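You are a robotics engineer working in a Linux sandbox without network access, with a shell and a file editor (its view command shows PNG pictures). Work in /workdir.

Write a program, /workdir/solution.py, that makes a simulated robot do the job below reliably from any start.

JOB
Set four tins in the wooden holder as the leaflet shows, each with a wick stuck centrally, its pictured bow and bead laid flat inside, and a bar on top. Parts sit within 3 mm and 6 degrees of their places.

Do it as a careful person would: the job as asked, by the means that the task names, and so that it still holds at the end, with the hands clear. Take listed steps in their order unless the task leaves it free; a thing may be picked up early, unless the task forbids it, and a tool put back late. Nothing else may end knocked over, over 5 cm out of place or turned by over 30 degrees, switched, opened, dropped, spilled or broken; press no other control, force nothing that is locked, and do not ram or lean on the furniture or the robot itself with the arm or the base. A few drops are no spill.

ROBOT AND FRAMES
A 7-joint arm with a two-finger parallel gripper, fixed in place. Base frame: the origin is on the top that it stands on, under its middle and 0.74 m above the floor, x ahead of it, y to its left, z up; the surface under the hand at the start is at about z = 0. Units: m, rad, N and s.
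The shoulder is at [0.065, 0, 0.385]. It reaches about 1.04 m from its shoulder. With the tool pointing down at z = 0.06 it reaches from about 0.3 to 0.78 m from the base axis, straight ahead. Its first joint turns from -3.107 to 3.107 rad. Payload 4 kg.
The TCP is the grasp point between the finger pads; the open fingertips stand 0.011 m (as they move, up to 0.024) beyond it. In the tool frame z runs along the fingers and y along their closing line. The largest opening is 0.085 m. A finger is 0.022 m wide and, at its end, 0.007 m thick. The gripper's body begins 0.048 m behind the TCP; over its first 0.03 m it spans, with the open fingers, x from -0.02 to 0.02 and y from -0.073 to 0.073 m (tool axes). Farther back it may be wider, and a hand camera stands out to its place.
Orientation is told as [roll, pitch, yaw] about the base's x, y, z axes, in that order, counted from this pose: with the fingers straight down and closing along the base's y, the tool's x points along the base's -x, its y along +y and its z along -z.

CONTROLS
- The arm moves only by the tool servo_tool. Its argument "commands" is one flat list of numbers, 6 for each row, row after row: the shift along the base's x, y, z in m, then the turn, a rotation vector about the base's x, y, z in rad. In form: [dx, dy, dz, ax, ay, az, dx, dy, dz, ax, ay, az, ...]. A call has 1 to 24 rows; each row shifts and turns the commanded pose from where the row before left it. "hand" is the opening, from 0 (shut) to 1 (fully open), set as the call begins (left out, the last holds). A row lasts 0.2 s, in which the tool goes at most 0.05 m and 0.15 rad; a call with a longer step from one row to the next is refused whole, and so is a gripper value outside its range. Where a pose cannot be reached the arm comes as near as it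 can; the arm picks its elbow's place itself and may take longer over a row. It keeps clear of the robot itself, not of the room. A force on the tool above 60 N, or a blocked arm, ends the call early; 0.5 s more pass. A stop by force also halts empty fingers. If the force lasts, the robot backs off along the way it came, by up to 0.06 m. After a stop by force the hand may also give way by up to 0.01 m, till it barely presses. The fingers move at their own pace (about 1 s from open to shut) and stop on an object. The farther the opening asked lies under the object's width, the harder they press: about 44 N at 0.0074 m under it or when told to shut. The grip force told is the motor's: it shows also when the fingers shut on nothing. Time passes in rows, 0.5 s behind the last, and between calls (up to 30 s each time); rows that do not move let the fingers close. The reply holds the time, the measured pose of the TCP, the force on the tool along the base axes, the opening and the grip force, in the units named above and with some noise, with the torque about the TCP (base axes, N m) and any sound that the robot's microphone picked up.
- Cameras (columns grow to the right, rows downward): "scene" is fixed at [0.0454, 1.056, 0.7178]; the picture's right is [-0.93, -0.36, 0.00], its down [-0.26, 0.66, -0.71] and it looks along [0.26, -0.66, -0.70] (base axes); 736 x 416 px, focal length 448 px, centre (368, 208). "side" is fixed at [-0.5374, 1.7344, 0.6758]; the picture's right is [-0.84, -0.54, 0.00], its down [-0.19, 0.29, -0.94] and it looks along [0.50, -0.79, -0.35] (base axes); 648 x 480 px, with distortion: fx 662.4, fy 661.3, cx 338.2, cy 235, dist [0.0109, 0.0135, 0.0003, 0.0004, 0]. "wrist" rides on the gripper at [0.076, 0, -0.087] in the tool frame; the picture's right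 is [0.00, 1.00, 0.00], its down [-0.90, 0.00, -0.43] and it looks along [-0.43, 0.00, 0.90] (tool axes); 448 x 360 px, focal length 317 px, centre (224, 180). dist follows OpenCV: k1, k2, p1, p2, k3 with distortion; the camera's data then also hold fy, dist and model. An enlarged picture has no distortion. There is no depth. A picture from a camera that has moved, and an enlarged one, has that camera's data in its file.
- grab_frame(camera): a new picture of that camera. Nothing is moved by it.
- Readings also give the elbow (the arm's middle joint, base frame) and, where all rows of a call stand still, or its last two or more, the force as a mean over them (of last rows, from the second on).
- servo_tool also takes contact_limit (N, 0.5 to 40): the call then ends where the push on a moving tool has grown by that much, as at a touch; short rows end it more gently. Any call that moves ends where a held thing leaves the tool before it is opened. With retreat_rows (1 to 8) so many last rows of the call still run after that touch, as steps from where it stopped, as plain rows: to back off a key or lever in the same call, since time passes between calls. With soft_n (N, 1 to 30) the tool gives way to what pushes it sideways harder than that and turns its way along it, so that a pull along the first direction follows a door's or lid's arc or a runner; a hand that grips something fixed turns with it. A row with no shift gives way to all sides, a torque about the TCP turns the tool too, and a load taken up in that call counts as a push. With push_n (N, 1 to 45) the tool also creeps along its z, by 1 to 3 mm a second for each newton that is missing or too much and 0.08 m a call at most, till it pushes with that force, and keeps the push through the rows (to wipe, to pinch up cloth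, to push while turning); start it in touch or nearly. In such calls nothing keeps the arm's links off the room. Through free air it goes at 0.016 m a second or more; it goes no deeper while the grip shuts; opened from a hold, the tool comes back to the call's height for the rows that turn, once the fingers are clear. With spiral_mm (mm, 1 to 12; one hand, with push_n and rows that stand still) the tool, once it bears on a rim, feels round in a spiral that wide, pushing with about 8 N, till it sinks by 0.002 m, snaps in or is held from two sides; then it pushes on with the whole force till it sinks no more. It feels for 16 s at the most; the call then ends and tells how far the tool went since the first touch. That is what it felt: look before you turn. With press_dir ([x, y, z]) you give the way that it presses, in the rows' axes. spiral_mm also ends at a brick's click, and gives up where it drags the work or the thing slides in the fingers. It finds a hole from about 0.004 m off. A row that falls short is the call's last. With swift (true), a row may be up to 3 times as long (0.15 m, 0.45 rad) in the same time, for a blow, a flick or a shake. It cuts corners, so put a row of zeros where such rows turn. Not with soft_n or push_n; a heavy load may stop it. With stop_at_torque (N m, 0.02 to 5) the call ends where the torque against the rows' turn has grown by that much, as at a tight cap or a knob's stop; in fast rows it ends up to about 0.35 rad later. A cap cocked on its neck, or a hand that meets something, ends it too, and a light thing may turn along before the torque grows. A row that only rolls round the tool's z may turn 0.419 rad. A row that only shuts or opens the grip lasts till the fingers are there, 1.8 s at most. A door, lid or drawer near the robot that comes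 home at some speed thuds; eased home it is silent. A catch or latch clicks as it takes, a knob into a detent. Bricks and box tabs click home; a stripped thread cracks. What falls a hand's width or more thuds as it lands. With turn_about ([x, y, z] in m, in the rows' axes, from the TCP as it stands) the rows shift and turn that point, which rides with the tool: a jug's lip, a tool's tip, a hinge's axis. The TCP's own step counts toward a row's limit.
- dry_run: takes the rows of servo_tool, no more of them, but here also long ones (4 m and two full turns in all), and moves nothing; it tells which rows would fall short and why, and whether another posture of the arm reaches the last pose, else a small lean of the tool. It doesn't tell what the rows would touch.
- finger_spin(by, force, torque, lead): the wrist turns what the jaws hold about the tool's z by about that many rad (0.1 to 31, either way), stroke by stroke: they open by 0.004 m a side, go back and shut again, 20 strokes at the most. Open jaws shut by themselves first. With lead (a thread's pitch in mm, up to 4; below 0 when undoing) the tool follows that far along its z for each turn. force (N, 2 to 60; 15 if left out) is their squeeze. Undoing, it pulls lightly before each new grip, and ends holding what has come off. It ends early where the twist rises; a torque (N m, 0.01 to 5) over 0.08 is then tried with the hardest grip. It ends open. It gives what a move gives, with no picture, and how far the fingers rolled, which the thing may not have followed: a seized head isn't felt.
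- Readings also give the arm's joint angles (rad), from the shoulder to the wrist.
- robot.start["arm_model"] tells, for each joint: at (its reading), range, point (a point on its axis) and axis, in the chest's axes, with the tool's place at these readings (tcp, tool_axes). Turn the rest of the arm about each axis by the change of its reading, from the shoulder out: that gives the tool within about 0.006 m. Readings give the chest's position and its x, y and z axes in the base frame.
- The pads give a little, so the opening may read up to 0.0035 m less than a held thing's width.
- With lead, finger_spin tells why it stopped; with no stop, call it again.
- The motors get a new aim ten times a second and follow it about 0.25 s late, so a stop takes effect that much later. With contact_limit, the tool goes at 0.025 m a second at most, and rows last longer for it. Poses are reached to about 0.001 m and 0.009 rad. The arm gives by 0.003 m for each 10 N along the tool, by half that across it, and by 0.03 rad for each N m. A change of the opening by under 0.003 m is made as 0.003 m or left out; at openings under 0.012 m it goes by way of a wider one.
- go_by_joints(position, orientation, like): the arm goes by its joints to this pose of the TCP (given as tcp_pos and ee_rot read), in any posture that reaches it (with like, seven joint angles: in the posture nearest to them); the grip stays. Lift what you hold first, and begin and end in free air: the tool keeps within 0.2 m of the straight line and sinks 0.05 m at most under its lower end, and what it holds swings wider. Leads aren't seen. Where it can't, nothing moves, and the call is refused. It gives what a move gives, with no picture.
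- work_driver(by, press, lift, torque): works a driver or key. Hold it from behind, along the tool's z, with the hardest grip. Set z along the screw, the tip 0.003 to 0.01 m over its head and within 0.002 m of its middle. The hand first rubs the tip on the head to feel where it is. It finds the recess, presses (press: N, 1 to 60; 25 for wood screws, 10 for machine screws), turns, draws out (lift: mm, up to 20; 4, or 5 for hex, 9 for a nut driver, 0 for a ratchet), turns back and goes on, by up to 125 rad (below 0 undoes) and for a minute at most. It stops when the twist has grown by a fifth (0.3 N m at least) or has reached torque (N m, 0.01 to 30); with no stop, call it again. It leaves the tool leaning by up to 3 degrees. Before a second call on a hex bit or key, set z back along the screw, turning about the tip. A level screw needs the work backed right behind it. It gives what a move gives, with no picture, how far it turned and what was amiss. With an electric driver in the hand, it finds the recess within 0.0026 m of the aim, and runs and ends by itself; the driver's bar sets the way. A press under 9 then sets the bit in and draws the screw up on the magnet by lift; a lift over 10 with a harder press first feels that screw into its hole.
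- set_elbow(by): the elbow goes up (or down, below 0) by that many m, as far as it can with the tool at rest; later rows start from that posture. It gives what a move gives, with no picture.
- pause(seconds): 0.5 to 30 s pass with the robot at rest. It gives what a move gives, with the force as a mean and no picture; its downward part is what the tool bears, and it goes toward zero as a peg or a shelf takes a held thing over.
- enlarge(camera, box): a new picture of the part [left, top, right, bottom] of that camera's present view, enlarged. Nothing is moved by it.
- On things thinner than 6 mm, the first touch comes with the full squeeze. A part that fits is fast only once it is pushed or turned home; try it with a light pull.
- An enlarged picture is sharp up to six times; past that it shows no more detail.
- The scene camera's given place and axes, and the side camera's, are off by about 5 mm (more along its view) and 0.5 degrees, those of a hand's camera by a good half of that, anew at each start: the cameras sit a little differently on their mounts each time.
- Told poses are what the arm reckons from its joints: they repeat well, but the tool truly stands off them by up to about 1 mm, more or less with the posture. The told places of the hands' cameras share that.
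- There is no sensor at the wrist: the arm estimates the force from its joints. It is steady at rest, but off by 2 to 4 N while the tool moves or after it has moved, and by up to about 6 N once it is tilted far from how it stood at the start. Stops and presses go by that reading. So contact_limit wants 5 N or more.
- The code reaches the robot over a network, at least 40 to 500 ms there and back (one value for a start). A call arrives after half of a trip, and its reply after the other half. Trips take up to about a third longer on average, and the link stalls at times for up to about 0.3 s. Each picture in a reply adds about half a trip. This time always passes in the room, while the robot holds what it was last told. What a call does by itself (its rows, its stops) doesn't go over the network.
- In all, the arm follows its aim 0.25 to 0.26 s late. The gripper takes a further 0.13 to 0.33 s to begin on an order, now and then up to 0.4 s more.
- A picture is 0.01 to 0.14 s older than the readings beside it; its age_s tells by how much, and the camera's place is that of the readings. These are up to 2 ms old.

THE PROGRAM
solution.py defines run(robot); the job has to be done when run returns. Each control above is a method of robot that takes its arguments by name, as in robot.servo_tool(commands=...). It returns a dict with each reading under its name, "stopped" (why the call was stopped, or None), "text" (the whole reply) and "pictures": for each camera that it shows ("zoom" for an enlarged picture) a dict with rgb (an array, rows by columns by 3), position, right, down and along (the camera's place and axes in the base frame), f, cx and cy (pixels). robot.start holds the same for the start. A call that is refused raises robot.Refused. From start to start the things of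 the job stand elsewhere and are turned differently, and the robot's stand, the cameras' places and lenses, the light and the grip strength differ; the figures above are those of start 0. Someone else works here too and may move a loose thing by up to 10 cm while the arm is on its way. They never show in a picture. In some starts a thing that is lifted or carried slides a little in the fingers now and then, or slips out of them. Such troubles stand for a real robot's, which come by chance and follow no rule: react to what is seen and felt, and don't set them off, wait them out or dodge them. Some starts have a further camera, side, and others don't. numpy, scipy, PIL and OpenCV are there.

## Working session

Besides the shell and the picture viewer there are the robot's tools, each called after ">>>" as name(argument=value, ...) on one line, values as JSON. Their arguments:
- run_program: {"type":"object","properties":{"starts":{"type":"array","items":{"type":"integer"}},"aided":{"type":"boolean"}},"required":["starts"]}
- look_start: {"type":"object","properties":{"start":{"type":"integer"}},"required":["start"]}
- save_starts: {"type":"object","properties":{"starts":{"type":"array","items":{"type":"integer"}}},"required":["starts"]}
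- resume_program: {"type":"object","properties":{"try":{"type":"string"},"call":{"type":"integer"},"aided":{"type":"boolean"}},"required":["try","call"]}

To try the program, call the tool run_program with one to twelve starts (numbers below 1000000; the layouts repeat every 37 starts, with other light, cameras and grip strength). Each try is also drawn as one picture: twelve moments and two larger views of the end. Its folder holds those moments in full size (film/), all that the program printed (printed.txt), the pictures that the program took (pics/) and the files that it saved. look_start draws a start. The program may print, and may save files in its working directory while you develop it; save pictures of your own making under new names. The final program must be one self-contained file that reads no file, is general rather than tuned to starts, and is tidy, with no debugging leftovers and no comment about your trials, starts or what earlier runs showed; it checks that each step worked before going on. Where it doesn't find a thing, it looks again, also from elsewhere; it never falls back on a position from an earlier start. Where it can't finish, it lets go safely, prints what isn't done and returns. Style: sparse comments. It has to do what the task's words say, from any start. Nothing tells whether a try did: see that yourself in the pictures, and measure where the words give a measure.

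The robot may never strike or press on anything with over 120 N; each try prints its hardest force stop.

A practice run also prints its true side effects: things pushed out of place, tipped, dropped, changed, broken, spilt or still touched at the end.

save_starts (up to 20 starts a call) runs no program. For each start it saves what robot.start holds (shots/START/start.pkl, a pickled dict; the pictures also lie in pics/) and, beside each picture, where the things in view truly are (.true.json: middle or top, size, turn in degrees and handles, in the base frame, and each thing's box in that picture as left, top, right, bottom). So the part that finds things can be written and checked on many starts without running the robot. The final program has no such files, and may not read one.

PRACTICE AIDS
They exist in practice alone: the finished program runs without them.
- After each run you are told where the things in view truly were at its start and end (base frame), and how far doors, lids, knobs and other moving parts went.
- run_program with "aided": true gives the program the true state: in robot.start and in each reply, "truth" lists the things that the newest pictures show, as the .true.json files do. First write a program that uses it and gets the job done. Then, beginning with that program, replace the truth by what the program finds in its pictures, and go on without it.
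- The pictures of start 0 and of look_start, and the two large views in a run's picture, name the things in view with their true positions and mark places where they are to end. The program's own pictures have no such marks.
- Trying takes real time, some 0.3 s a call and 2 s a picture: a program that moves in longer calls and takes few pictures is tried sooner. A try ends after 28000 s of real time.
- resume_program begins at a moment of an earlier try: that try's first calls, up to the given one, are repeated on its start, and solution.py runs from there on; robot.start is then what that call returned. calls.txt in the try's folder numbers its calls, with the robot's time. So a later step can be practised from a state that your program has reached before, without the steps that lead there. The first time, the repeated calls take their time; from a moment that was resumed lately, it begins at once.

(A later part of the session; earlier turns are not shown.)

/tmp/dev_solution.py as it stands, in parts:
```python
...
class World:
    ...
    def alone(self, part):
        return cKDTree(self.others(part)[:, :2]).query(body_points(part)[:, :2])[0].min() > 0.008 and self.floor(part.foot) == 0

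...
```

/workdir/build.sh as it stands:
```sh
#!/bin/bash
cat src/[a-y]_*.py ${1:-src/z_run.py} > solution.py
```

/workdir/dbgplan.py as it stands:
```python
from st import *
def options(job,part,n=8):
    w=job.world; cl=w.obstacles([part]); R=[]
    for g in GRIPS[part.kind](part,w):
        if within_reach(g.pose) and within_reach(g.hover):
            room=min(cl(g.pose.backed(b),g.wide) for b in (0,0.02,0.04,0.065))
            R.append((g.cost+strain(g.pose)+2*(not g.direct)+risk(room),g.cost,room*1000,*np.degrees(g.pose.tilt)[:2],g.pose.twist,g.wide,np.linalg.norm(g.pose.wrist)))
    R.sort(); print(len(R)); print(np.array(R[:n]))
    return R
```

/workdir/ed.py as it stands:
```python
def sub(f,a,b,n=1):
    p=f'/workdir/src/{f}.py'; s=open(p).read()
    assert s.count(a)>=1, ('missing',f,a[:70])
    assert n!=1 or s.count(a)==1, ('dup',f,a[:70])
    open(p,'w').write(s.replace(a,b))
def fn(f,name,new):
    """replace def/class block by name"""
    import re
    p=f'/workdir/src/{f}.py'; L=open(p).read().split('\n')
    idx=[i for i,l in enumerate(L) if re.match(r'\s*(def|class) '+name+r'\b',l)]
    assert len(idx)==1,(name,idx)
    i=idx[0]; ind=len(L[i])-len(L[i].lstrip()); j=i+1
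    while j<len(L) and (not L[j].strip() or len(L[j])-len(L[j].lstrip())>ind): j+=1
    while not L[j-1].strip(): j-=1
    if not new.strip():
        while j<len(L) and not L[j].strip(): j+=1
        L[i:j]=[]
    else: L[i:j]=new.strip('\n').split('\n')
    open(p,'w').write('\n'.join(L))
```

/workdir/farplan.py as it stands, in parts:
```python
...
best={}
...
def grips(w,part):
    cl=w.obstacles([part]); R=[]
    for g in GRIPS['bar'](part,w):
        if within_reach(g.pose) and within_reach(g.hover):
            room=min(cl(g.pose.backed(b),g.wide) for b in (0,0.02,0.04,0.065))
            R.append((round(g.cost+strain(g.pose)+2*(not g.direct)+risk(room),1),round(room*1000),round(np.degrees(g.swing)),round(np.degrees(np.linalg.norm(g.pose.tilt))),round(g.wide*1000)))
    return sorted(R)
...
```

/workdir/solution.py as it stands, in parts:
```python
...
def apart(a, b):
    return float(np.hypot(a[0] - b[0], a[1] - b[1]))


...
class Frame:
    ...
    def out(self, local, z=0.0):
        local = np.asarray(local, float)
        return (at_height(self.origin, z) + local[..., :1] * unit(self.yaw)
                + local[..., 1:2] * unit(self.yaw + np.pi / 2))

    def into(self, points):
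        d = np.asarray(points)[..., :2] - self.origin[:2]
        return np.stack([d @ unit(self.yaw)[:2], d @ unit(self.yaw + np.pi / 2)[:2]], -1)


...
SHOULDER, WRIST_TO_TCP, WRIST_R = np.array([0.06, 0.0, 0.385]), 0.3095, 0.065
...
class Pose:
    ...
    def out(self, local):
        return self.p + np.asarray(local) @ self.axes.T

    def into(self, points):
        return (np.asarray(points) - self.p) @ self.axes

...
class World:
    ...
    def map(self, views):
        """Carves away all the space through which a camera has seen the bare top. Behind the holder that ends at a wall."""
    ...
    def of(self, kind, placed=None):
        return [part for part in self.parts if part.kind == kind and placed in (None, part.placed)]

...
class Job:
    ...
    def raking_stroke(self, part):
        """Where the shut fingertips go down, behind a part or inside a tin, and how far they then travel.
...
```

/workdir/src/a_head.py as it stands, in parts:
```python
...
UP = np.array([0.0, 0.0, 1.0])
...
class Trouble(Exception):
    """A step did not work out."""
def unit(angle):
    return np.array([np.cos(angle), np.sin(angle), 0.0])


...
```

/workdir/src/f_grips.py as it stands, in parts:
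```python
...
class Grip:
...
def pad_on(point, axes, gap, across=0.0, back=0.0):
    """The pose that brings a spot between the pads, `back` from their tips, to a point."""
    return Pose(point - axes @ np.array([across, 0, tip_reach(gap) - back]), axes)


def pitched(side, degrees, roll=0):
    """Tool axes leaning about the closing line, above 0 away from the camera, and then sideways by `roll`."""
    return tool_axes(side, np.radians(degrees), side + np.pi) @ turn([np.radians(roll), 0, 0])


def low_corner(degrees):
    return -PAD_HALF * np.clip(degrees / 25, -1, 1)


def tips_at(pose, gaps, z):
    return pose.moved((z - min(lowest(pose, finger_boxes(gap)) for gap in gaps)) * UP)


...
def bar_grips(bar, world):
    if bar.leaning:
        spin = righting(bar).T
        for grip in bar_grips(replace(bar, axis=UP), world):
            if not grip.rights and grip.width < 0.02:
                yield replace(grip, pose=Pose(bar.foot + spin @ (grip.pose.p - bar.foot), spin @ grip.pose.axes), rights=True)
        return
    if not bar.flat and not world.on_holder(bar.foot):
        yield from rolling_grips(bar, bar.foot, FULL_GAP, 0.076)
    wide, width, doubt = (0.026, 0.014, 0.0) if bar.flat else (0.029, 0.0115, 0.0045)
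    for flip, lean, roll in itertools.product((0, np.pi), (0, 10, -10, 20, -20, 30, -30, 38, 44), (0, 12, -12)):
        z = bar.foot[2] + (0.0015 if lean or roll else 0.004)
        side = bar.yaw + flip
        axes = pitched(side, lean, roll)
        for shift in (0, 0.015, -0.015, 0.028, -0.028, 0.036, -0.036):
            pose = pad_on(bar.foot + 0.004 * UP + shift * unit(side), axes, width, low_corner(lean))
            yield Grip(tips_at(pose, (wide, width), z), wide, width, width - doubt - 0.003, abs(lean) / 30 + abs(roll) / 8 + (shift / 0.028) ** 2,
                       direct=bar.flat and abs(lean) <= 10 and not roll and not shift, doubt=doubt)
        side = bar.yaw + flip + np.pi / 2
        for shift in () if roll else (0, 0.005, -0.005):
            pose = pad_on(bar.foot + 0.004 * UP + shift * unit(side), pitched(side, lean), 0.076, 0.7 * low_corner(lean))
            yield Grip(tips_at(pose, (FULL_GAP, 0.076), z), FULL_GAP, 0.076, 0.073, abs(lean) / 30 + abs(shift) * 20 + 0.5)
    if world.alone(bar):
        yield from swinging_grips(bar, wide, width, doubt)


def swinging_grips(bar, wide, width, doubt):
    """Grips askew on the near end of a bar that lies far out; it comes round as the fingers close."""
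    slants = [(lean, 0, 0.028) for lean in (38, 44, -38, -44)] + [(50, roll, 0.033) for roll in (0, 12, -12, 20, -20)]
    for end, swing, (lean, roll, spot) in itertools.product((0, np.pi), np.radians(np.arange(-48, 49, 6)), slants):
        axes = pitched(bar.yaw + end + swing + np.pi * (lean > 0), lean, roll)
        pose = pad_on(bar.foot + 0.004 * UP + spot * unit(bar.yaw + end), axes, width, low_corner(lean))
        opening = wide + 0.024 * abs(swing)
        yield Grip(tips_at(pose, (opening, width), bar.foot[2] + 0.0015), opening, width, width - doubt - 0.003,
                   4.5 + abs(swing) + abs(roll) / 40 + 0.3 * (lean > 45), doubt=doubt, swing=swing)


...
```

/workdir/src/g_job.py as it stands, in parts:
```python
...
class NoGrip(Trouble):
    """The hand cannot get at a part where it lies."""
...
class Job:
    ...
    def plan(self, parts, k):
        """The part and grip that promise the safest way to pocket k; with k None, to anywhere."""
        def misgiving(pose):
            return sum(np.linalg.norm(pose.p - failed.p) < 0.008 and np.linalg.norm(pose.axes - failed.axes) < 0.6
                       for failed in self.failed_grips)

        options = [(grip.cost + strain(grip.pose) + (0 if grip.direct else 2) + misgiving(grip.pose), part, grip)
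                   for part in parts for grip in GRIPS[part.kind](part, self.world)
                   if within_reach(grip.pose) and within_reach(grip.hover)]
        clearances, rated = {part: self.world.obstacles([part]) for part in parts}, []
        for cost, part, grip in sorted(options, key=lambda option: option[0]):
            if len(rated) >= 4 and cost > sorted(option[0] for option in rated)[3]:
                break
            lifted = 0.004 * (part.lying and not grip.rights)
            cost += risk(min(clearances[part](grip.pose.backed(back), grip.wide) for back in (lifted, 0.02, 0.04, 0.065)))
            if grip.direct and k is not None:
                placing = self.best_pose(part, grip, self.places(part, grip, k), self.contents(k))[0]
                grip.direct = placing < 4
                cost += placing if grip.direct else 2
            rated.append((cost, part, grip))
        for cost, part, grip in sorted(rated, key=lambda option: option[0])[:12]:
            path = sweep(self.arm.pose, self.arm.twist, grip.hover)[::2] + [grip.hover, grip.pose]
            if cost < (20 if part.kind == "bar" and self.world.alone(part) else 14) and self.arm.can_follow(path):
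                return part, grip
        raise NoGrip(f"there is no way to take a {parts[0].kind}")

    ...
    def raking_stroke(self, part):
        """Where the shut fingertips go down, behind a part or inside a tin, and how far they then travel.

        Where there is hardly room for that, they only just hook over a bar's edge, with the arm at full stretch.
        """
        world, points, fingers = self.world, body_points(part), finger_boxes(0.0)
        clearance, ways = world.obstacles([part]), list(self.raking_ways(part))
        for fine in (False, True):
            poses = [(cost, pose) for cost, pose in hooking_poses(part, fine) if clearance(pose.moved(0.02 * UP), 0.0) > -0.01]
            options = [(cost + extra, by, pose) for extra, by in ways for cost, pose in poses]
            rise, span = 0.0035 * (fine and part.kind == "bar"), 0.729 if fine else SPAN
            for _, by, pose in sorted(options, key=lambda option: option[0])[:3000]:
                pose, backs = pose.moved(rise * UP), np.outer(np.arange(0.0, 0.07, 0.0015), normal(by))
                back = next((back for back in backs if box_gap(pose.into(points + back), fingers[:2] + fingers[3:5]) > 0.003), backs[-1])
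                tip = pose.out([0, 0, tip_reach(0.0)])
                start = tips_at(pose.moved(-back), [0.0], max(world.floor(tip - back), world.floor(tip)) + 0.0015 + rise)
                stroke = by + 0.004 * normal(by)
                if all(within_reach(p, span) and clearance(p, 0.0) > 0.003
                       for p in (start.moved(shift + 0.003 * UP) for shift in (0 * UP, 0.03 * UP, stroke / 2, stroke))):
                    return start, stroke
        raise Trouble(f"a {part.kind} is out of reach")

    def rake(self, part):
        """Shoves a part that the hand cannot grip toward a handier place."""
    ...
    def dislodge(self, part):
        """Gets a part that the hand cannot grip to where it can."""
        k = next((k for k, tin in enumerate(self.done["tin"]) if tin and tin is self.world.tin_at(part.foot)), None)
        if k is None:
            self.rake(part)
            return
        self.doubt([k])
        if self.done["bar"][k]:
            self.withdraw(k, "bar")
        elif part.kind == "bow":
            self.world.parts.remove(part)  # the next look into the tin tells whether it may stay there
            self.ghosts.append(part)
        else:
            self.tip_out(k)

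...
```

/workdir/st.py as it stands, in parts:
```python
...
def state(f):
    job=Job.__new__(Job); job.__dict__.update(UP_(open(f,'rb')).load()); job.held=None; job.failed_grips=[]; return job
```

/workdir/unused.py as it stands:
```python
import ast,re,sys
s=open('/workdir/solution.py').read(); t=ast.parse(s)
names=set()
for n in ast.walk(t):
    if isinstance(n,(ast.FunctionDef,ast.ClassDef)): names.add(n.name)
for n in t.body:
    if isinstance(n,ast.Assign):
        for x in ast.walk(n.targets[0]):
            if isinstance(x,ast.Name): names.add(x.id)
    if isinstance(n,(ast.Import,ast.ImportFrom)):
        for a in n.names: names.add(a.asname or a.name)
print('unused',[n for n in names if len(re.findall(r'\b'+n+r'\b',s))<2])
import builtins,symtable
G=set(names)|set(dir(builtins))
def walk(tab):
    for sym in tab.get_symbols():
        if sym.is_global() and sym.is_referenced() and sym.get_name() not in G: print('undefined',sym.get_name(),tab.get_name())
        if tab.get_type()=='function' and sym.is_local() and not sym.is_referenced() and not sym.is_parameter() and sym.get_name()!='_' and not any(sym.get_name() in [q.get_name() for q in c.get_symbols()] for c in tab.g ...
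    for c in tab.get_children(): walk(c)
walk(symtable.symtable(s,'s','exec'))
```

>>> run_program(starts=[46,59,67,68,55], aided=true)

```text
start 46: the program ran to its end; ended at 243 s after 154 calls; force stops 0; side effects: none; picture: runs/111_start46/film.png
truly, at the start (base frame, m): unwicked tin middle [0.427, 0.608, 0.013], turned 109.0 degrees; tabbed wick middle [0.146, 0.322, 0.004], turned 103.0 degrees; puffy black bow middle [0.301, 0.347, 0.008], turned -80.0 degrees; large yellow bead middle [0.259, 0.301, 0.011], turned -90.0 degrees; wick bar middle [0.195, 0.767, 0.006], turned 135.0 degrees; unwicked tin middle [0.28, 0.801, 0.013], turned 91.0 degrees; tabbed wick middle [0.225, 0.47, 0.033], turned 98.0 degrees; puffy red bow middle [0.217, 0.347, 0.008], turned -105.0 degrees; large green bead middle [0.343, 0.301, 0.011], turned -90.0 degrees; wick bar middle [0.347, 0.699, 0.006], turned -164.0 degrees; unwicked tin middle [0.428, 0.49, 0.013], turned 178.0 degrees; tabbed wick middle [0.138, 0.373, 0.027], turned 85.0 degrees; puffy blue bow middle [0.343, 0.347, 0.008], turned -90.0 degrees; large pink bead middle [0.217, 0.301, 0.011], turned -90.0 degrees; wick bar middle [0.538, 0.758, 0.006], turned 19.0 degrees; unwicked tin middle [0.431, 0.815, 0.013], turned -167.0 degrees
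truly, at the end (base frame, m): unwicked tin middle [0.427, 0.608, 0.013], turned 109.0 degrees; tabbed wick middle [0.146, 0.322, 0.004], turned 103.0 degrees; puffy black bow middle [0.301, 0.347, 0.008], turned -80.0 degrees; large yellow bead middle [0.259, 0.301, 0.011], turned -90.0 degrees; wick bar middle [0.195, 0.767, 0.006], turned 135.0 degrees; unwicked tin middle [0.28, 0.801, 0.013], turned 91.0 degrees; tabbed wick middle [0.225, 0.47, 0.033], turned 98.0 degrees; puffy red bow middle [0.217, 0.347, 0.008], turned -105.0 degrees; large green bead middle [0.343, 0.301, 0.011], turned -90.0 degrees; wick bar middle [0.347, 0.699, 0.006], turned -164.0 degrees; unwicked tin middle [0.428, 0.49, 0.013], turned 178.0 degrees; tabbed wick middle [0.138, 0.373, 0.027], turned 85.0 degrees; puffy blue bow middle [0.343, 0.347, 0.008], turned -90.0 degrees; large pink bead middle [0.217, 0.301, 0.011], turned -90.0 degrees; wick bar middle [0.014, 0.562, 0.006], turned 100.0 degrees; unwicked tin middle [0.431, 0.815, 0.013], turned -167.0 degrees
Not done: tin 1, tin 2, tin 3, tin 4, wick 1, wick 2, wick 3, wick 4, bow 1, bow 2, bow 3, bow 4, bead 1, bead 2, bead 3, bead 4, bar 1, bar 2, bar 3, bar 4
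real 202

start 59: the program ran to its end; ended at 360 s after 267 calls; force stops 0; side effects: none; picture: runs/111_start59/film.png
truly, at the start (base frame, m): unwicked tin middle [0.615, 0.221, 0.013], turned -36.0 degrees; tabbed wick middle [0.542, -0.035, 0.027], turned -130.0 degrees; puffy black bow middle [0.431, -0.01, 0.008], turned -123.0 degrees; large yellow bead middle [0.369, -0.014, 0.011], turned -134.0 degrees; wick bar middle [0.886, 0.195, 0.006], turned -57.0 degrees; unwicked tin middle [0.637, 0.312, 0.013], turned -138.0 degrees; tabbed wick middle [0.638, 0.007, 0.027], turned -65.0 degrees; puffy red bow middle [0.37, 0.048, 0.008], turned -148.0 degrees; large green bead middle [0.43, -0.072, 0.011], turned -134.0 degrees; wick bar middle [0.756, 0.19, 0.006], turned -43.0 degrees; unwicked tin middle [0.685, 0.387, 0.013], turned -164.0 degrees; tabbed wick middle [0.414, -0.203, 0.027], turned 89.0 degrees; puffy blue bow middle [0.462, -0.039, 0.008], turned -133.0 degrees; large pink bead middle [0.338, 0.015, 0.011], turned -134.0 degrees; wick bar middle [0.789, 0.233, 0.006], turned 132.0 degrees; unwicked tin middle [0.414, 0.382, 0.013], turned 22.0 degrees
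truly, at the end (base frame, m): unwicked tin middle [0.615, 0.221, 0.013], turned -36.0 degrees; tabbed wick middle [0.542, -0.035, 0.027], turned -130.0 degrees; puffy black bow middle [0.431, -0.01, 0.008], turned -123.0 degrees; large yellow bead middle [0.369, -0.014, 0.011], turned -134.0 degrees; wick bar middle [0.51, 0.353, 0.006], turned 166.0 degrees; unwicked tin middle [0.637, 0.312, 0.013], turned -138.0 degrees; tabbed wick middle [0.638, 0.007, 0.027], turned -65.0 degrees; puffy red bow middle [0.37, 0.048, 0.008], turned -148.0 degrees; large green bead middle [0.43, -0.072, 0.011], turned -134.0 degrees; wick bar middle [0.756, 0.19, 0.006], turned -43.0 degrees; unwicked tin middle [0.685, 0.387, 0.013], turned -164.0 degrees; tabbed wick middle [0.414, -0.203, 0.027], turned 89.0 degrees; puffy blue bow middle [0.462, -0.039, 0.008], turned -133.0 degrees; large pink bead middle [0.338, 0.015, 0.011], turned -134.0 degrees; wick bar middle [0.338, 0.3, 0.006], turned 151.0 degrees; unwicked tin middle [0.414, 0.382, 0.013], turned 22.0 degrees
trouble the arm was stopped: stopped in row 12: the held thing left the tool; the commanded pose is now the measured one
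Not done: tin 1, tin 2, tin 3, tin 4, wick 1, wick 2, wick 3, wick 4, bow 1, bow 2, bow 3, bow 4, bead 1, bead 2, bead 3, bead 4, bar 1, bar 2, bar 3, bar 4
real 276

start 67: the program ran to its end; ended at 616 s after 582 calls; force stops 0; side effects: none; picture: runs/111_start67/film.png
truly, at the start (base frame, m): unwicked tin middle [0.29, 0.646, 0.013], turned -84.0 degrees; tabbed wick middle [0.349, 0.126, 0.027], turned 157.0 degrees; puffy black bow middle [0.316, 0.312, 0.008], turned -81.0 degrees; large yellow bead middle [0.273, 0.267, 0.011], turned -91.0 degrees; wick bar middle [0.204, 0.622, 0.006], turned 6.0 degrees; unwicked tin middle [0.142, 0.46, 0.013], turned -32.0 degrees; tabbed wick middle [0.147, 0.283, 0.027], turned -39.0 degrees; puffy red bow middle [0.232, 0.313, 0.008], turned -106.0 degrees; large green bead middle [0.357, 0.266, 0.011], turned -91.0 degrees; wick bar middle [0.397, 0.432, 0.006], turned -72.0 degrees; unwicked tin middle [0.074, 0.663, 0.013], turned -51.0 degrees; tabbed wick middle [0.278, 0.132, 0.027], turned -80.0 degrees; puffy blue bow middle [0.358, 0.312, 0.008], turned -91.0 degrees; large pink bead middle [0.231, 0.267, 0.011], turned -91.0 degrees; wick bar middle [0.318, 0.731, 0.006], turned 124.0 degrees; unwicked tin middle [0.375, 0.636, 0.013], turned -7.0 degrees
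truly, at the end (base frame, m): unwicked tin middle [0.29, 0.646, 0.013], turned -84.0 degrees; tabbed wick middle [0.349, 0.126, 0.027], turned 157.0 degrees; puffy black bow middle [0.316, 0.312, 0.008], turned -81.0 degrees; large yellow bead middle [0.273, 0.267, 0.011], turned -91.0 degrees; wick bar middle [0.204, 0.622, 0.006], turned 6.0 degrees; unwicked tin middle [0.142, 0.46, 0.013], turned -32.0 degrees; tabbed wick middle [0.147, 0.283, 0.027], turned -39.0 degrees; puffy red bow middle [0.232, 0.313, 0.008], turned -106.0 degrees; large green bead middle [0.357, 0.266, 0.011], turned -91.0 degrees; wick bar middle [0.397, 0.432, 0.006], turned -72.0 degrees; unwicked tin middle [0.074, 0.663, 0.013], turned -51.0 degrees; tabbed wick middle [0.278, 0.132, 0.027], turned -80.0 degrees; puffy blue bow middle [0.358, 0.312, 0.008], turned -91.0 degrees; large pink bead middle [0.231, 0.267, 0.011], turned -91.0 degrees; wick bar middle [0.318, 0.731, 0.006], turned 124.0 degrees; unwicked tin middle [0.375, 0.636, 0.013], turned -7.0 degrees
trouble the grip on a bar failed
trouble the grip on a bar failed
Not done: tin 1, tin 2, tin 3, tin 4, wick 1, wick 2, wick 3, wick 4, bow 1, bow 2, bow 3, bow 4, bead 1, bead 2, bead 3, bead 4, bar 1, bar 2, bar 3, bar 4
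real 482

start 68: the program ran to its end; ended at 232 s after 158 calls; force stops 0; side effects: none; picture: runs/111_start68/film.png
truly, at the start (base frame, m): unwicked tin middle [0.465, 0.353, 0.013], turned 149.0 degrees; tabbed wick middle [0.468, 0.181, 0.015], turned 132.0 degrees; puffy black bow middle [0.494, 0.067, 0.008], turned -125.0 degrees; large yellow bead middle [0.431, 0.065, 0.011], turned -135.0 degrees; wick bar middle [0.637, 0.533, 0.006], turned -53.0 degrees; unwicked tin middle [0.607, 0.4, 0.013], turned -99.0 degrees; tabbed wick middle [0.544, -0.01, 0.027], turned 16.0 degrees; puffy red bow middle [0.434, 0.127, 0.008], turned -150.0 degrees; large green bead middle [0.491, 0.006, 0.011], turned -135.0 degrees; wick bar middle [0.706, 0.295, 0.006], turned 93.0 degrees; unwicked tin middle [0.735, 0.391, 0.013], turned -151.0 degrees; tabbed wick middle [0.587, 0.002, 0.004], turned -138.0 degrees; puffy blue bow middle [0.524, 0.038, 0.008], turned -135.0 degrees; large pink bead middle [0.402, 0.095, 0.011], turned -135.0 degrees; wick bar middle [0.863, 0.258, 0.006], turned 98.0 degrees; unwicked tin middle [0.716, 0.101, 0.013], turned 27.0 degrees
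truly, at the end (base frame, m): unwicked tin middle [0.465, 0.353, 0.013], turned 149.0 degrees; tabbed wick middle [0.468, 0.181, 0.015], turned 132.0 degrees; puffy black bow middle [0.494, 0.067, 0.008], turned -125.0 degrees; large yellow bead middle [0.431, 0.065, 0.011], turned -135.0 degrees; wick bar middle [0.637, 0.533, 0.006], turned -53.0 degrees; unwicked tin middle [0.607, 0.4, 0.013], turned -99.0 degrees; tabbed wick middle [0.544, -0.01, 0.027], turned 16.0 degrees; puffy red bow middle [0.434, 0.127, 0.008], turned -150.0 degrees; large green bead middle [0.491, 0.006, 0.011], turned -135.0 degrees; wick bar middle [0.706, 0.295, 0.006], turned 93.0 degrees; unwicked tin middle [0.735, 0.391, 0.013], turned -151.0 degrees; tabbed wick middle [0.587, 0.002, 0.004], turned -138.0 degrees; puffy blue bow middle [0.524, 0.038, 0.008], turned -135.0 degrees; large pink bead middle [0.402, 0.095, 0.011], turned -135.0 degrees; wick bar middle [0.863, 0.258, 0.006], turned 98.0 degrees; unwicked tin middle [0.716, 0.101, 0.013], turned 27.0 degrees
Not done: tin 1, tin 2, tin 3, tin 4, wick 1, wick 2, wick 3, wick 4, bow 1, bow 2, bow 3, bow 4, bead 1, bead 2, bead 3, bead 4, bar 1, bar 2, bar 3, bar 4
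real 244

start 55: the program ran to its end; ended at 938 s after 614 calls; force stops 0; side effects: none; picture: runs/111_start55/film.png
truly, at the start (base frame, m): unwicked tin middle [0.275, 0.641, 0.013], turned -128.0 degrees; tabbed wick middle [0.224, 0.185, 0.007], turned -180.0 degrees; puffy black bow middle [0.301, 0.297, 0.008], turned -80.0 degrees; large yellow bead middle [0.259, 0.251, 0.011], turned -90.0 degrees; wick bar middle [0.483, 0.8, 0.006], turned 164.0 degrees; unwicked tin middle [0.138, 0.767, 0.013], turned -87.0 degrees; tabbed wick middle [0.183, 0.239, 0.035], turned 54.0 degrees; puffy red bow middle [0.217, 0.297, 0.008], turned -105.0 degrees; large green bead middle [0.343, 0.251, 0.011], turned -90.0 degrees; wick bar middle [0.409, 0.701, 0.006], turned 129.0 degrees; unwicked tin middle [0.069, 0.47, 0.013], turned -53.0 degrees; tabbed wick middle [0.413, 0.248, 0.004], turned -84.0 degrees; puffy blue bow middle [0.343, 0.297, 0.008], turned -90.0 degrees; large pink bead middle [0.217, 0.251, 0.011], turned -90.0 degrees; wick bar middle [0.359, 0.79, 0.006], turned -70.0 degrees; unwicked tin middle [0.163, 0.635, 0.013], turned 75.0 degrees
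truly, at the end (base frame, m): unwicked tin middle [0.275, 0.641, 0.013], turned -128.0 degrees; tabbed wick middle [0.224, 0.185, 0.007], turned -180.0 degrees; puffy black bow middle [0.301, 0.297, 0.008], turned -80.0 degrees; large yellow bead middle [0.259, 0.251, 0.011], turned -90.0 degrees; wick bar middle [0.499, 0.823, 0.006], turned 167.0 degrees; unwicked tin middle [0.138, 0.767, 0.013], turned -87.0 degrees; tabbed wick middle [0.183, 0.239, 0.035], turned 54.0 degrees; puffy red bow middle [0.217, 0.297, 0.008], turned -105.0 degrees; large green bead middle [0.343, 0.251, 0.011], turned -90.0 degrees; wick bar middle [0.409, 0.701, 0.006], turned 129.0 degrees; unwicked tin middle [0.069, 0.47, 0.013], turned -53.0 degrees; tabbed wick middle [0.413, 0.248, 0.004], turned -84.0 degrees; puffy blue bow middle [0.343, 0.297, 0.008], turned -90.0 degrees; large pink bead middle [0.217, 0.251, 0.011], turned -90.0 degrees; wick bar middle [0.359, 0.79, 0.006], turned -70.0 degrees; unwicked tin middle [0.163, 0.635, 0.013], turned 75.0 degrees
trouble the grip on a bar failed
trouble the grip on a bar failed
trouble the grip on a bar failed
trouble the grip on a bar failed
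Not done: tin 1, tin 2, tin 3, tin 4, wick 1, wick 2, wick 3, wick 4, bow 1, bow 2, bow 3, bow 4, bead 1, bead 2, bead 3, bead 4, bar 1, bar 2, bar 3, bar 4
real 654
```

```bash
cd /workdir && for s in 46 59 67 68 55; do echo "== $s"; grep -v '^    ' runs/111_start$s/log.txt | grep -v mount | cut -c1-210 | tail -32; done
```

```text
== 46
132s STOCK 151 
173s   STOP stopped in row 4: the force on the tool changed by as much as was asked; the commanded pose now lies on the row's line, as far along as the tool got gap 0.0
174s   STOP stopped in row 2: the force on the tool changed by as much as was asked; the commanded pose now lies on the row's line, as far along as the tool got gap 0.0
174s   feel [ -0.  -0. -11.] True z 29.7 F [0.2 0.6 1.3]
183s   STOP stopped in row 4: the force on the tool changed by as much as was asked; the commanded pose now lies on the row's line, as far along as the tool got gap 0.0
184s   STOP stopped in row 2: the force on the tool changed by as much as was asked; the commanded pose now lies on the row's line, as far along as the tool got gap 0.0
184s   feel [ -0.  -0. -11.] True z 30.0 F [ 0.  -0.1  1.3]
191s   STOP stopped in row 4: the force on the tool changed by as much as was asked; the commanded pose now lies on the row's line, as far along as the tool got gap 0.0
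193s   STOP stopped in row 2: the force on the tool changed by as much as was asked; the commanded pose now lies on the row's line, as far along as the tool got gap 0.0
193s   feel [ -0.  -0. -11.] True z 29.9 F [-0.3  0.1  1. ]
194s PLAN None bar [251.16 257.57   0.  ] yaw 19.2 sc 0.98 cost 5.72 direct False rights False lean [ 16. -50.   0.] twist -0.69 w 0.03605309649148734
201s   look #0 bar [252.03 257.44   0.  ] yaw 19.2 sc 0.88 d [ 0.87 -0.13] -0.0 TRUE [252.68 257.39   6.  ] yaw 109 tilt 0
205s   feel [11.27  3.43 -8.63] False z 29.1 F [-1.2  1.5  4. ]
213s   took gap 0.0143 21.7 q [ 1.5  1.5  0.6  0.6  0.5  0.7 -1.3]
232s   feel [  0.7   -0.05 -10.2 ] False z 31.2 F [-0.9  1.7  3.2]
236s   parked
!! Not done: tin 1, tin 2, tin 3, tin 4, wick 1, wick 2, wick 3, wick 4, bow 1, bow 2, bow 3, bow 4, bead 1, bead 2, bead 3, bead 4, bar 1, bar 2, bar 3, bar 4
!! real 202
== 59
22s   UNFLIP [0.408, 0.23, 0.335, 2.103, 0.319, 1.096, -2.349]
143s STOCK 145 
169s   STOP stopped in row 4: the force on the tool changed by as much as was asked; the commanded pose now lies on the row's line, as far along as the tool got gap 0.0
170s   STOP stopped in row 2: the force on the tool changed by as much as was asked; the commanded pose now lies on the row's line, as far along as the tool got gap 0.0
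170s   feel [ -0.  -0. -11.] True z 29.6 F [-0.1 -1.1  0.8]
177s   STOP stopped in row 4: the force on the tool changed by as much as was asked; the commanded pose now lies on the row's line, as far along as the tool got gap 0.0
178s   STOP stopped in row 2: the force on the tool changed by as much as was asked; the commanded pose now lies on the row's line, as far along as the tool got gap 0.0
178s   feel [ -0.  -0. -11.] True z 29.7 F [ 0.4 -0.8  1.2]
187s   STOP stopped in row 4: the force on the tool changed by as much as was asked; the commanded pose now lies on the row's line, as far along as the tool got gap 0.0
188s   STOP stopped in row 2: the force on the tool changed by as much as was asked; the commanded pose now lies on the row's line, as far along as the tool got gap 0.0
188s   feel [ -0.  -0. -11.] True z 29.7 F [ 0.3 -0.3  1.2]
194s   STOP stopped in row 4: the force on the tool changed by as much as was asked; the commanded pose now lies on the row's line, as far along as the tool got gap 0.0
196s   STOP stopped in row 2: the force on the tool changed by as much as was asked; the commanded pose now lies on the row's line, as far along as the tool got gap 0.0
196s   feel [ -0.  -0. -11.] True z 29.7 F [-0.2 -1.7  1.4]
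197s PLAN None bar [201.93 315.22   0.  ] yaw 168.0 sc 0.99 cost 5.02 direct False rights False lean [-17. -34.   0.] twist -0.92 w 0.03856637061435917
204s   look #0 bar [202.78 314.74   0.  ] yaw 168.1 sc 1.00 d [ 0.85 -0.48] 0.1 TRUE [202.01 313.93   6.  ] yaw 78 tilt 0
207s   feel [  8.    -3.93 -11.37] False z 27.3 F [-0.9  2.6 -0.4]
217s   took gap 0.014 6.4 q [ 0.6  1.4  0.3  0.6  0.3  0.8 -1.2]
228s   STOP stopped in row 12: the held thing left the tool; the commanded pose is now the measured one gap 0.0097
!! trouble the arm was stopped: stopped in row 12: the held thing left the tool; the commanded pose is now the measured one
310s STOCK 256 
310s PLAN None bar [106.96 272.69   0.  ] yaw 176.3 sc 0.99 cost 0.83 direct False rights False lean [ 7. -8.  0.] twist 0.44 w 0.085
334s   look #1 bar [107.12 272.82   0.  ] yaw 176.6 sc 1.00 d [0.17 0.13] 0.3 TRUE [106.57 272.17   6.  ] yaw -93 tilt 0
338s   feel [  2.14   1.32 -13.41] False z 17.8 F [ 0.9 -0.9  0.9]
345s   took gap 0.0759 6.1 q [ 0.3  1.4  0.   0.5 -0.1  1.1  0.5]
353s   feel [ 0.27 -0.4  -9.6 ] False z 17.8 F [ 1.6 -1.2  0.5]
357s   parked
!! Not done: tin 1, tin 2, tin 3, tin 4, wick 1, wick 2, wick 3, wick 4, bow 1, bow 2, bow 3, bow 4, bead 1, bead 2, bead 3, bead 4, bar 1, bar 2, bar 3, bar 4
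!! real 276
== 67
135s   STOP stopped in row 4: the force on the tool changed by as much as was asked; the commanded pose now lies on the row's line, as far along as the tool got gap 0.0
136s   STOP stopped in row 2: the force on the tool changed by as much as was asked; the commanded pose now lies on the row's line, as far along as the tool got gap 0.0
136s   feel [ -0.  -0. -11.] True z 29.6 F [-0.8 -0.1  1.8]
142s   STOP stopped in row 4: the force on the tool changed by as much as was asked; the commanded pose now lies on the row's line, as far along as the tool got gap 0.0
143s   STOP stopped in row 2: the force on the tool changed by as much as was asked; the commanded pose now lies on the row's line, as far along as the tool got gap 0.0
143s   feel [ -0.  -0. -11.] True z 29.8 F [-0.2 -0.9  0.3]
149s   STOP stopped in row 4: the force on the tool changed by as much as was asked; the commanded pose now lies on the row's line, as far along as the tool got gap 0.0
150s   STOP stopped in row 2: the force on the tool changed by as much as was asked; the commanded pose now lies on the row's line, as far along as the tool got gap 0.0
150s   feel [ -0.  -0. -11.] True z 29.8 F [-0.2  0.4  1. ]
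151s   W rake bar [278.44 270.3    0.  ] yaw 118.2 sc 0.84 
172s   feel [ -0.14  -0.56 -14.25] False z 29.8 F [-0.9 -1.8  2.1]
240s STOCK 226 
275s   W examined bar [233.83 268.05   0.  ] yaw 121.2 sc 0.99 flat True [0. 0. 1.] 
275s PLAN None bar [233.83 268.05   0.  ] yaw 121.2 sc 0.99 cost 6.14 direct False rights False lean [ 13. -51.   0.] twist -1.32 w 0.04610619298297468
284s   look #3 bar [233.57 268.15   0.  ] yaw 121.3 sc 1.00 d [-0.26  0.1 ] 0.0 
287s   feel [10.87  3.05 -8.05] False z 29.4 F [-0.7 -1.2  3.2]
!! trouble the grip on a bar failed
304s   UNFLIP [0.897, 0.276, 0.185, 2.035, 0.471, 0.981, -2.058]
371s STOCK 314 
402s   W examined bar [239.62 269.03   0.  ] yaw 120.5 sc 0.99 flat True [0. 0. 1.] 
402s   W rake bar [239.62 269.03   0.  ] yaw 120.5 sc 0.99 
420s   feel [ -0.35  -0.18 -13.92] False z 31.9 F [-1.  -2.3  2.4]
450s   UNFLIP [0.894, 0.131, -0.103, 2.234, -0.192, 1.187, 2.779]
490s STOCK 401 
525s   W examined bar [199.03 242.54   0.  ] yaw 129.5 sc 0.99 flat True [0. 0. 1.] 
525s PLAN None bar [199.03 242.54   0.  ] yaw 129.5 sc 0.99 cost 5.83 direct False rights False lean [  6. -51.   0.] twist -1.4 w 0.043592918860102844
530s   look #10 bar [198.82 242.59   0.  ] yaw 129.5 sc 1.00 d [-0.21  0.05] 0.0 
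534s   feel [10.78  1.24 -8.87] False z 28.3 F [-1.4 -0.8  2.5]
!! trouble the grip on a bar failed
598s STOCK 478 
!! Not done: tin 1, tin 2, tin 3, tin 4, wick 1, wick 2, wick 3, wick 4, bow 1, bow 2, bow 3, bow 4, bead 1, bead 2, bead 3, bead 4, bar 1, bar 2, bar 3, bar 4
!! real 482
== 68
103s STOCK 159 
141s   STOP stopped in row 4: the force on the tool changed by as much as was asked; the commanded pose now lies on the row's line, as far along as the tool got gap 0.0
142s   STOP stopped in row 2: the force on the tool changed by as much as was asked; the commanded pose now lies on the row's line, as far along as the tool got gap 0.0
142s   feel [ -0.  -0. -11.] True z 29.1 F [-0.6  0.2  1.1]
148s   STOP stopped in row 4: the force on the tool changed by as much as was asked; the commanded pose now lies on the row's line, as far along as the tool got gap 0.0
150s   STOP stopped in row 2: the force on the tool changed by as much as was asked; the commanded pose now lies on the row's line, as far along as the tool got gap 0.0
150s   feel [ -0.  -0. -11.] True z 29.0 F [-1.3 -0.8  0.3]
157s   STOP stopped in row 4: the force on the tool changed by as much as was asked; the commanded pose now lies on the row's line, as far along as the tool got gap 0.0
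158s   STOP stopped in row 2: the force on the tool changed by as much as was asked; the commanded pose now lies on the row's line, as far along as the tool got gap 0.0
158s   feel [ -0.  -0. -11.] True z 29.3 F [ 0.4 -1.6  0.4]
164s   STOP stopped in row 4: the force on the tool changed by as much as was asked; the commanded pose now lies on the row's line, as far along as the tool got gap 0.0
165s   STOP stopped in row 2: the force on the tool changed by as much as was asked; the commanded pose now lies on the row's line, as far along as the tool got gap 0.0
165s   feel [ -0.  -0. -11.] True z 29.3 F [-0.4  1.   0.3]
166s PLAN None bar [271.85 260.16   0.  ] yaw 15.7 sc 1.00 cost 5.2 direct False rights False lean [-17. -48.   0.] twist -0.93 w 0.028513274122871832
173s   look #0 bar [272.   260.23   0.  ] yaw 15.6 sc 1.00 d [0.15 0.07] -0.1 
176s   STOP stopped in row 4: the force on the tool changed by as much as was asked; the commanded pose now lies on the row's line, as far along as the tool got gap 0.0287
177s   feel [10.33 -3.27 -8.32] False z 28.4 F [ 1.  -1.3  5.5]
184s   took gap 0.0139 19.9 q [ 0.6  1.5  0.6  0.7  0.4  0.5 -1.5]
225s   feel [-0.5  -0.14 -9.6 ] False z 28.2 F [-1.2 -1.8  1.6]
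229s   parked
!! Not done: tin 1, tin 2, tin 3, tin 4, wick 1, wick 2, wick 3, wick 4, bow 1, bow 2, bow 3, bow 4, bead 1, bead 2, bead 3, bead 4, bar 1, bar 2, bar 3, bar 4
!! real 244
== 55
205s   STOP stopped in row 4: the force on the tool changed by as much as was asked; the commanded pose now lies on the row's line, as far along as the tool got gap 0.0
206s   STOP stopped in row 2: the force on the tool changed by as much as was asked; the commanded pose now lies on the row's line, as far along as the tool got gap 0.0
206s   feel [ -0.  -0. -11.] True z 29.9 F [ 1.2 -0.6 -0.5]
213s   STOP stopped in row 4: the force on the tool changed by as much as was asked; the commanded pose now lies on the row's line, as far along as the tool got gap 0.0
215s   STOP stopped in row 2: the force on the tool changed by as much as was asked; the commanded pose now lies on the row's line, as far along as the tool got gap 0.0
215s   feel [ -0.  -0. -11.] True z 29.7 F [ 0.8 -0.6  0.6]
216s PLAN None bar [197.1  349.37   0.  ] yaw 164.1 sc 0.97 cost 5.62 direct False rights False lean [ 25. -44.   0.] twist -0.98 w 0.03856637061435917
223s   look #0 bar [197.13 349.28   0.  ] yaw 164.2 sc 1.00 d [ 0.02 -0.1 ] 0.1 TRUE [197.39 349.19   6.  ] yaw -106 tilt 0
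228s   feel [ 9.2   5.94 -8.88] False z 27.7 F [ 2.4  0.2 -0.2]
!! trouble the grip on a bar failed
336s STOCK 288 
386s   W examined bar [202.47 353.02   0.  ] yaw 163.7 sc 1.00 flat True [0. 0. 1.] TRUE [202.39 352.18   6.  ] yaw -106 tilt 0
386s PLAN None bar [202.47 353.02   0.  ] yaw 163.7 sc 1.00 cost 6.14 direct False rights False lean [ 44. -29.   0.] twist -0.44 w 0.04610619298297468
396s   look #4 bar [202.38 353.06   0.  ] yaw 163.7 sc 1.00 d [-0.09  0.04] -0.0 TRUE [202.39 352.18   6.  ] yaw -106 tilt 0
401s   feel [ 5.74  9.15 -8.55] False z 30.0 F [ 0.8 -2.4  0.8]
!! trouble the grip on a bar failed
524s STOCK 403 
568s   W examined bar [206.21 360.88   0.  ] yaw 164.4 sc 1.00 flat True [0. 0. 1.] TRUE [206.4  360.18   6.  ] yaw -106 tilt 0
568s PLAN None bar [206.21 360.88   0.  ] yaw 164.4 sc 1.00 cost 6.14 direct False rights False lean [ 45. -28.   0.] twist -0.42 w 0.04610619298297468
574s   look #8 bar [206.37 360.8    0.  ] yaw 164.3 sc 1.00 d [ 0.16 -0.08] -0.1 TRUE [206.4  360.18   6.  ] yaw -106 tilt 0
579s   feel [ 6.06  9.27 -8.75] False z 29.1 F [ 1.8 -1.  -0.4]
!! trouble the grip on a bar failed
623s   UNFLIP [0.911, 0.14, -0.08, 2.225, -0.194, 1.19, 2.779]
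694s STOCK 520 
743s   W examined bar [209.2  366.77   0.  ] yaw 163.0 sc 1.00 flat True [0. 0. 1.] TRUE [209.4  366.18   6.  ] yaw -107 tilt 0
743s PLAN None bar [209.2  366.77   0.  ] yaw 163.0 sc 1.00 cost 5.82 direct False rights False lean [ 33. -41.   0.] twist -0.88 w 0.03856637061435917
749s   look #12 bar [209.23 366.69   0.  ] yaw 162.9 sc 1.00 d [ 0.03 -0.08] -0.1 TRUE [209.4  366.18   6.  ] yaw -107 tilt 0
753s   feel [ 9.06  7.45 -8.33] False z 28.9 F [ 3.  -1.8  0.3]
!! trouble the grip on a bar failed
925s STOCK 651 
!! Not done: tin 1, tin 2, tin 3, tin 4, wick 1, wick 2, wick 3, wick 4, bow 1, bow 2, bow 3, bow 4, bead 1, bead 2, bead 3, bead 4, bar 1, bar 2, bar 3, bar 4
!! real 654
```

```bash
cd /workdir && grep -n "class Part" -A 32 src/d_find.py | head -50 && python - <<'E'
from ed import *
sub('f_grips','''    if world.alone(bar):
        yield from swinging_grips''','''    if bar.cornered:
        yield from swinging_grips''')
sub('f_grips','''    slants = [(lean, 0, 0.028) for lean in (38, 44, -38, -44)] + [(50, roll, 0.033) for roll in (0, 12, -12, 20, -20)]
    for end, swing, (lean, roll, spot) in itertools.product((0, np.pi), np.radians(np.arange(-48, 49, 6)), slants):
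        axes = pitched(bar.yaw + end + swing + np.pi * (lean > 0), lean, roll)
        pose = pad_on(bar.foot + 0.004 * UP + spot * unit(bar.yaw + end), axes, width, low_corner(lean))
        opening = wide + 0.024 * abs(swing)
        yield Grip(tips_at(pose, (opening, width), bar.foot[2] + 0.0015), opening, width, width - doubt - 0.003,
                   4.5 + abs(swing) + abs(roll) / 40 + 0.3 * (lean > 45), doubt=doubt, swing=swing)
''','''    holds = [(lean, 0, 0.028, 36) for lean in (38, 44, -38, -44)] + [(50, roll, 0.033, 24) for roll in (0, 12, -12, 20, -20)]
    for end, (lean, roll, spot, most) in itertools.product((0, np.pi), holds):
        for swing in np.radians(np.arange(-most, most + 1, 6)):
            axes = pitched(bar.yaw + end + swing + np.pi * (lean > 0), lean, roll)
            pose = pad_on(bar.foot + 0.004 * UP + spot * unit(bar.yaw + end), axes, width, low_corner(lean))
            opening = wide + 0.024 * abs(swing)
            yield Grip(tips_at(pose, (opening, width), bar.foot[2] + 0.0015), opening, width, width - doubt - 0.005,
                       4.5 + abs(swing) + abs(roll) / 40 + 0.5 * (lean > 45), doubt=doubt, swing=swing)
''')
sub('g_job','''cost < (20 if part.kind == "bar" and self.world.alone(part) else 14)''','''cost < (20 if part.cornered else 14)''')
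sub('g_job','''        raise Trouble(f"a {part.kind} is out of reach")''','''        raise NoGrip(f"a {part.kind} is out of reach")''')
sub('g_job','''        if k is None:
            self.rake(part)
            return
''','''        if k is None:
            try:
                self.rake(part)
            except NoGrip:
                if part.cornered or part.kind != "bar":
                    raise
                part.cornered = True
            return
''')
E
```

```text
4:class Part:
5-    kind: str
6-    foot: np.ndarray  # the middle of its underside
7-    yaw: float = 0.0  # along a bar; from a bow's tails to its knot
8-    axis: np.ndarray = field(default_factory=UP.copy)  # from a wick's tab to its tip
9-    tone: np.ndarray = None
10-    score: float = 0.0
11-    placed: bool = False
12-    flat: bool = True  # whether a bow, a bead or a bar is known to be right side up
13-
14-    @property
15-    def frame(self):
16-        return Frame(self.foot, self.yaw)
17-
18-    @property
19-    def middle(self):
20-        return self.foot + self.axis * {"tin": TIN_H, "wick": WICK_H, "bar": BAR_H, "bow": BOW_H, "bead": 2 * BEAD_MID}[self.kind] / 2
21-
22-    @property
23-    def lying(self):
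24-        return self.axis[2] < 0.7
25-
26-    @property
27-    def leaning(self):
28-        return self.axis[2] < np.cos(0.06)
29-
30-
31-class Palette:
32-    """The tones of the bench, the wood, the labels' paper and their inks, in this light."""
33-
34-    def __init__(self, views, holder):
35-        grid = Grid(holder, 0.28, 0.001)
36-        tones, count = mosaic(views, grid, HOLDER_TOP, lambda view: view.tone)
```

```bash
cd /workdir && python - <<'E'
from ed import *
sub('d_find','''    flat: bool = True  # whether a bow, a bead or a bar is known to be right side up
''','''    flat: bool = True  # whether a bow, a bead or a bar is known to be right side up
    cornered: bool = False  # whether a bar can neither be gripped in the plain way nor be shoved
''')
E
./build.sh && cat > far2.py <<'E'
from farplan import *
for k,alts in ((9,[None]),(22,[None]),(18,[None]),(30,[(234,268,121),(199,242.5,129.5)])):
    job=state(best[k][1]); w=job.world
    if not hasattr(w,'wall'): w.wall=0.36
    part=max(w.of('bar'),key=lambda p:apart(p.foot,SHOULDER)); w.parts=[part]
    for a in alts:
        if a: part.foot=w.holder.out([a[0]/1000,a[1]/1000]); part.yaw=np.radians(a[2])
        part.cornered=False; R=grips(w,part); print(k,a,[tuple(map(float,r)) for r in R[:1]])
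        try: s,st=job.raking_stroke(part); print('   rake',np.round(s.p,3),np.round(w.holder.into(w.holder.origin+st)*1000))
        except Trouble as e: print('  ',e)
        part.cornered=True; R=grips(w,part); print('   cornered',[tuple(map(float,r)) for r in R[:2]])
E
time python far2.py; python unused.py 2>&1 | grep -v -i "undefined\|unused local" | head; awk 'length>140' solution.py | wc -l; grep -n "#" solution.py | grep -i "start\|trial\|run \|debug" ; python -m py_compile solution.py
```

```text
9 None [(15.5, -4.0, 0.0, 44.0, 26.0)]
   a bar is out of reach
   cornered [(14.8, -1.0, 24.0, 53.0, 36.0), (15.5, -4.0, 0.0, 44.0, 26.0)]
22 None [(18.5, -9.0, 0.0, 30.0, 85.0)]
   rake [0.92 0.18 0.03] [-61. -20.]
   cornered [(7.3, 35.0, 30.0, 38.0, 39.0), (7.4, 35.0, 36.0, 38.0, 41.0)]
18 None [(24.5, -15.0, 0.0, 38.0, 85.0)]
   rake [0.53 0.8  0.03] [-62. -16.]
   cornered [(8.6, 21.0, 18.0, 53.0, 34.0), (8.7, 21.0, 24.0, 53.0, 36.0)]
30 (234, 268, 121) [(30.7, -22.0, 0.0, 30.0, 85.0)]
   rake [0.52 0.76 0.03] [-55. -33.]
   cornered [(30.7, -22.0, 0.0, 30.0, 85.0), (31.1, -22.0, 0.0, 30.0, 85.0)]
30 (199, 242.5, 129.5) [(32.1, -23.0, 0.0, 30.0, 85.0)]
   rake [0.48 0.73 0.03] [-26. -22.]
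   cornered [(32.1, -23.0, 0.0, 30.0, 85.0), (32.5, -24.0, 0.0, 30.0, 85.0)]
unused ['put_bar', 'put_wick', 'put_bead', 'run', 'put_bow', 'put_tin']
6
real	0m27.815s
user	0m27.842s
sys	0m0.068s
```

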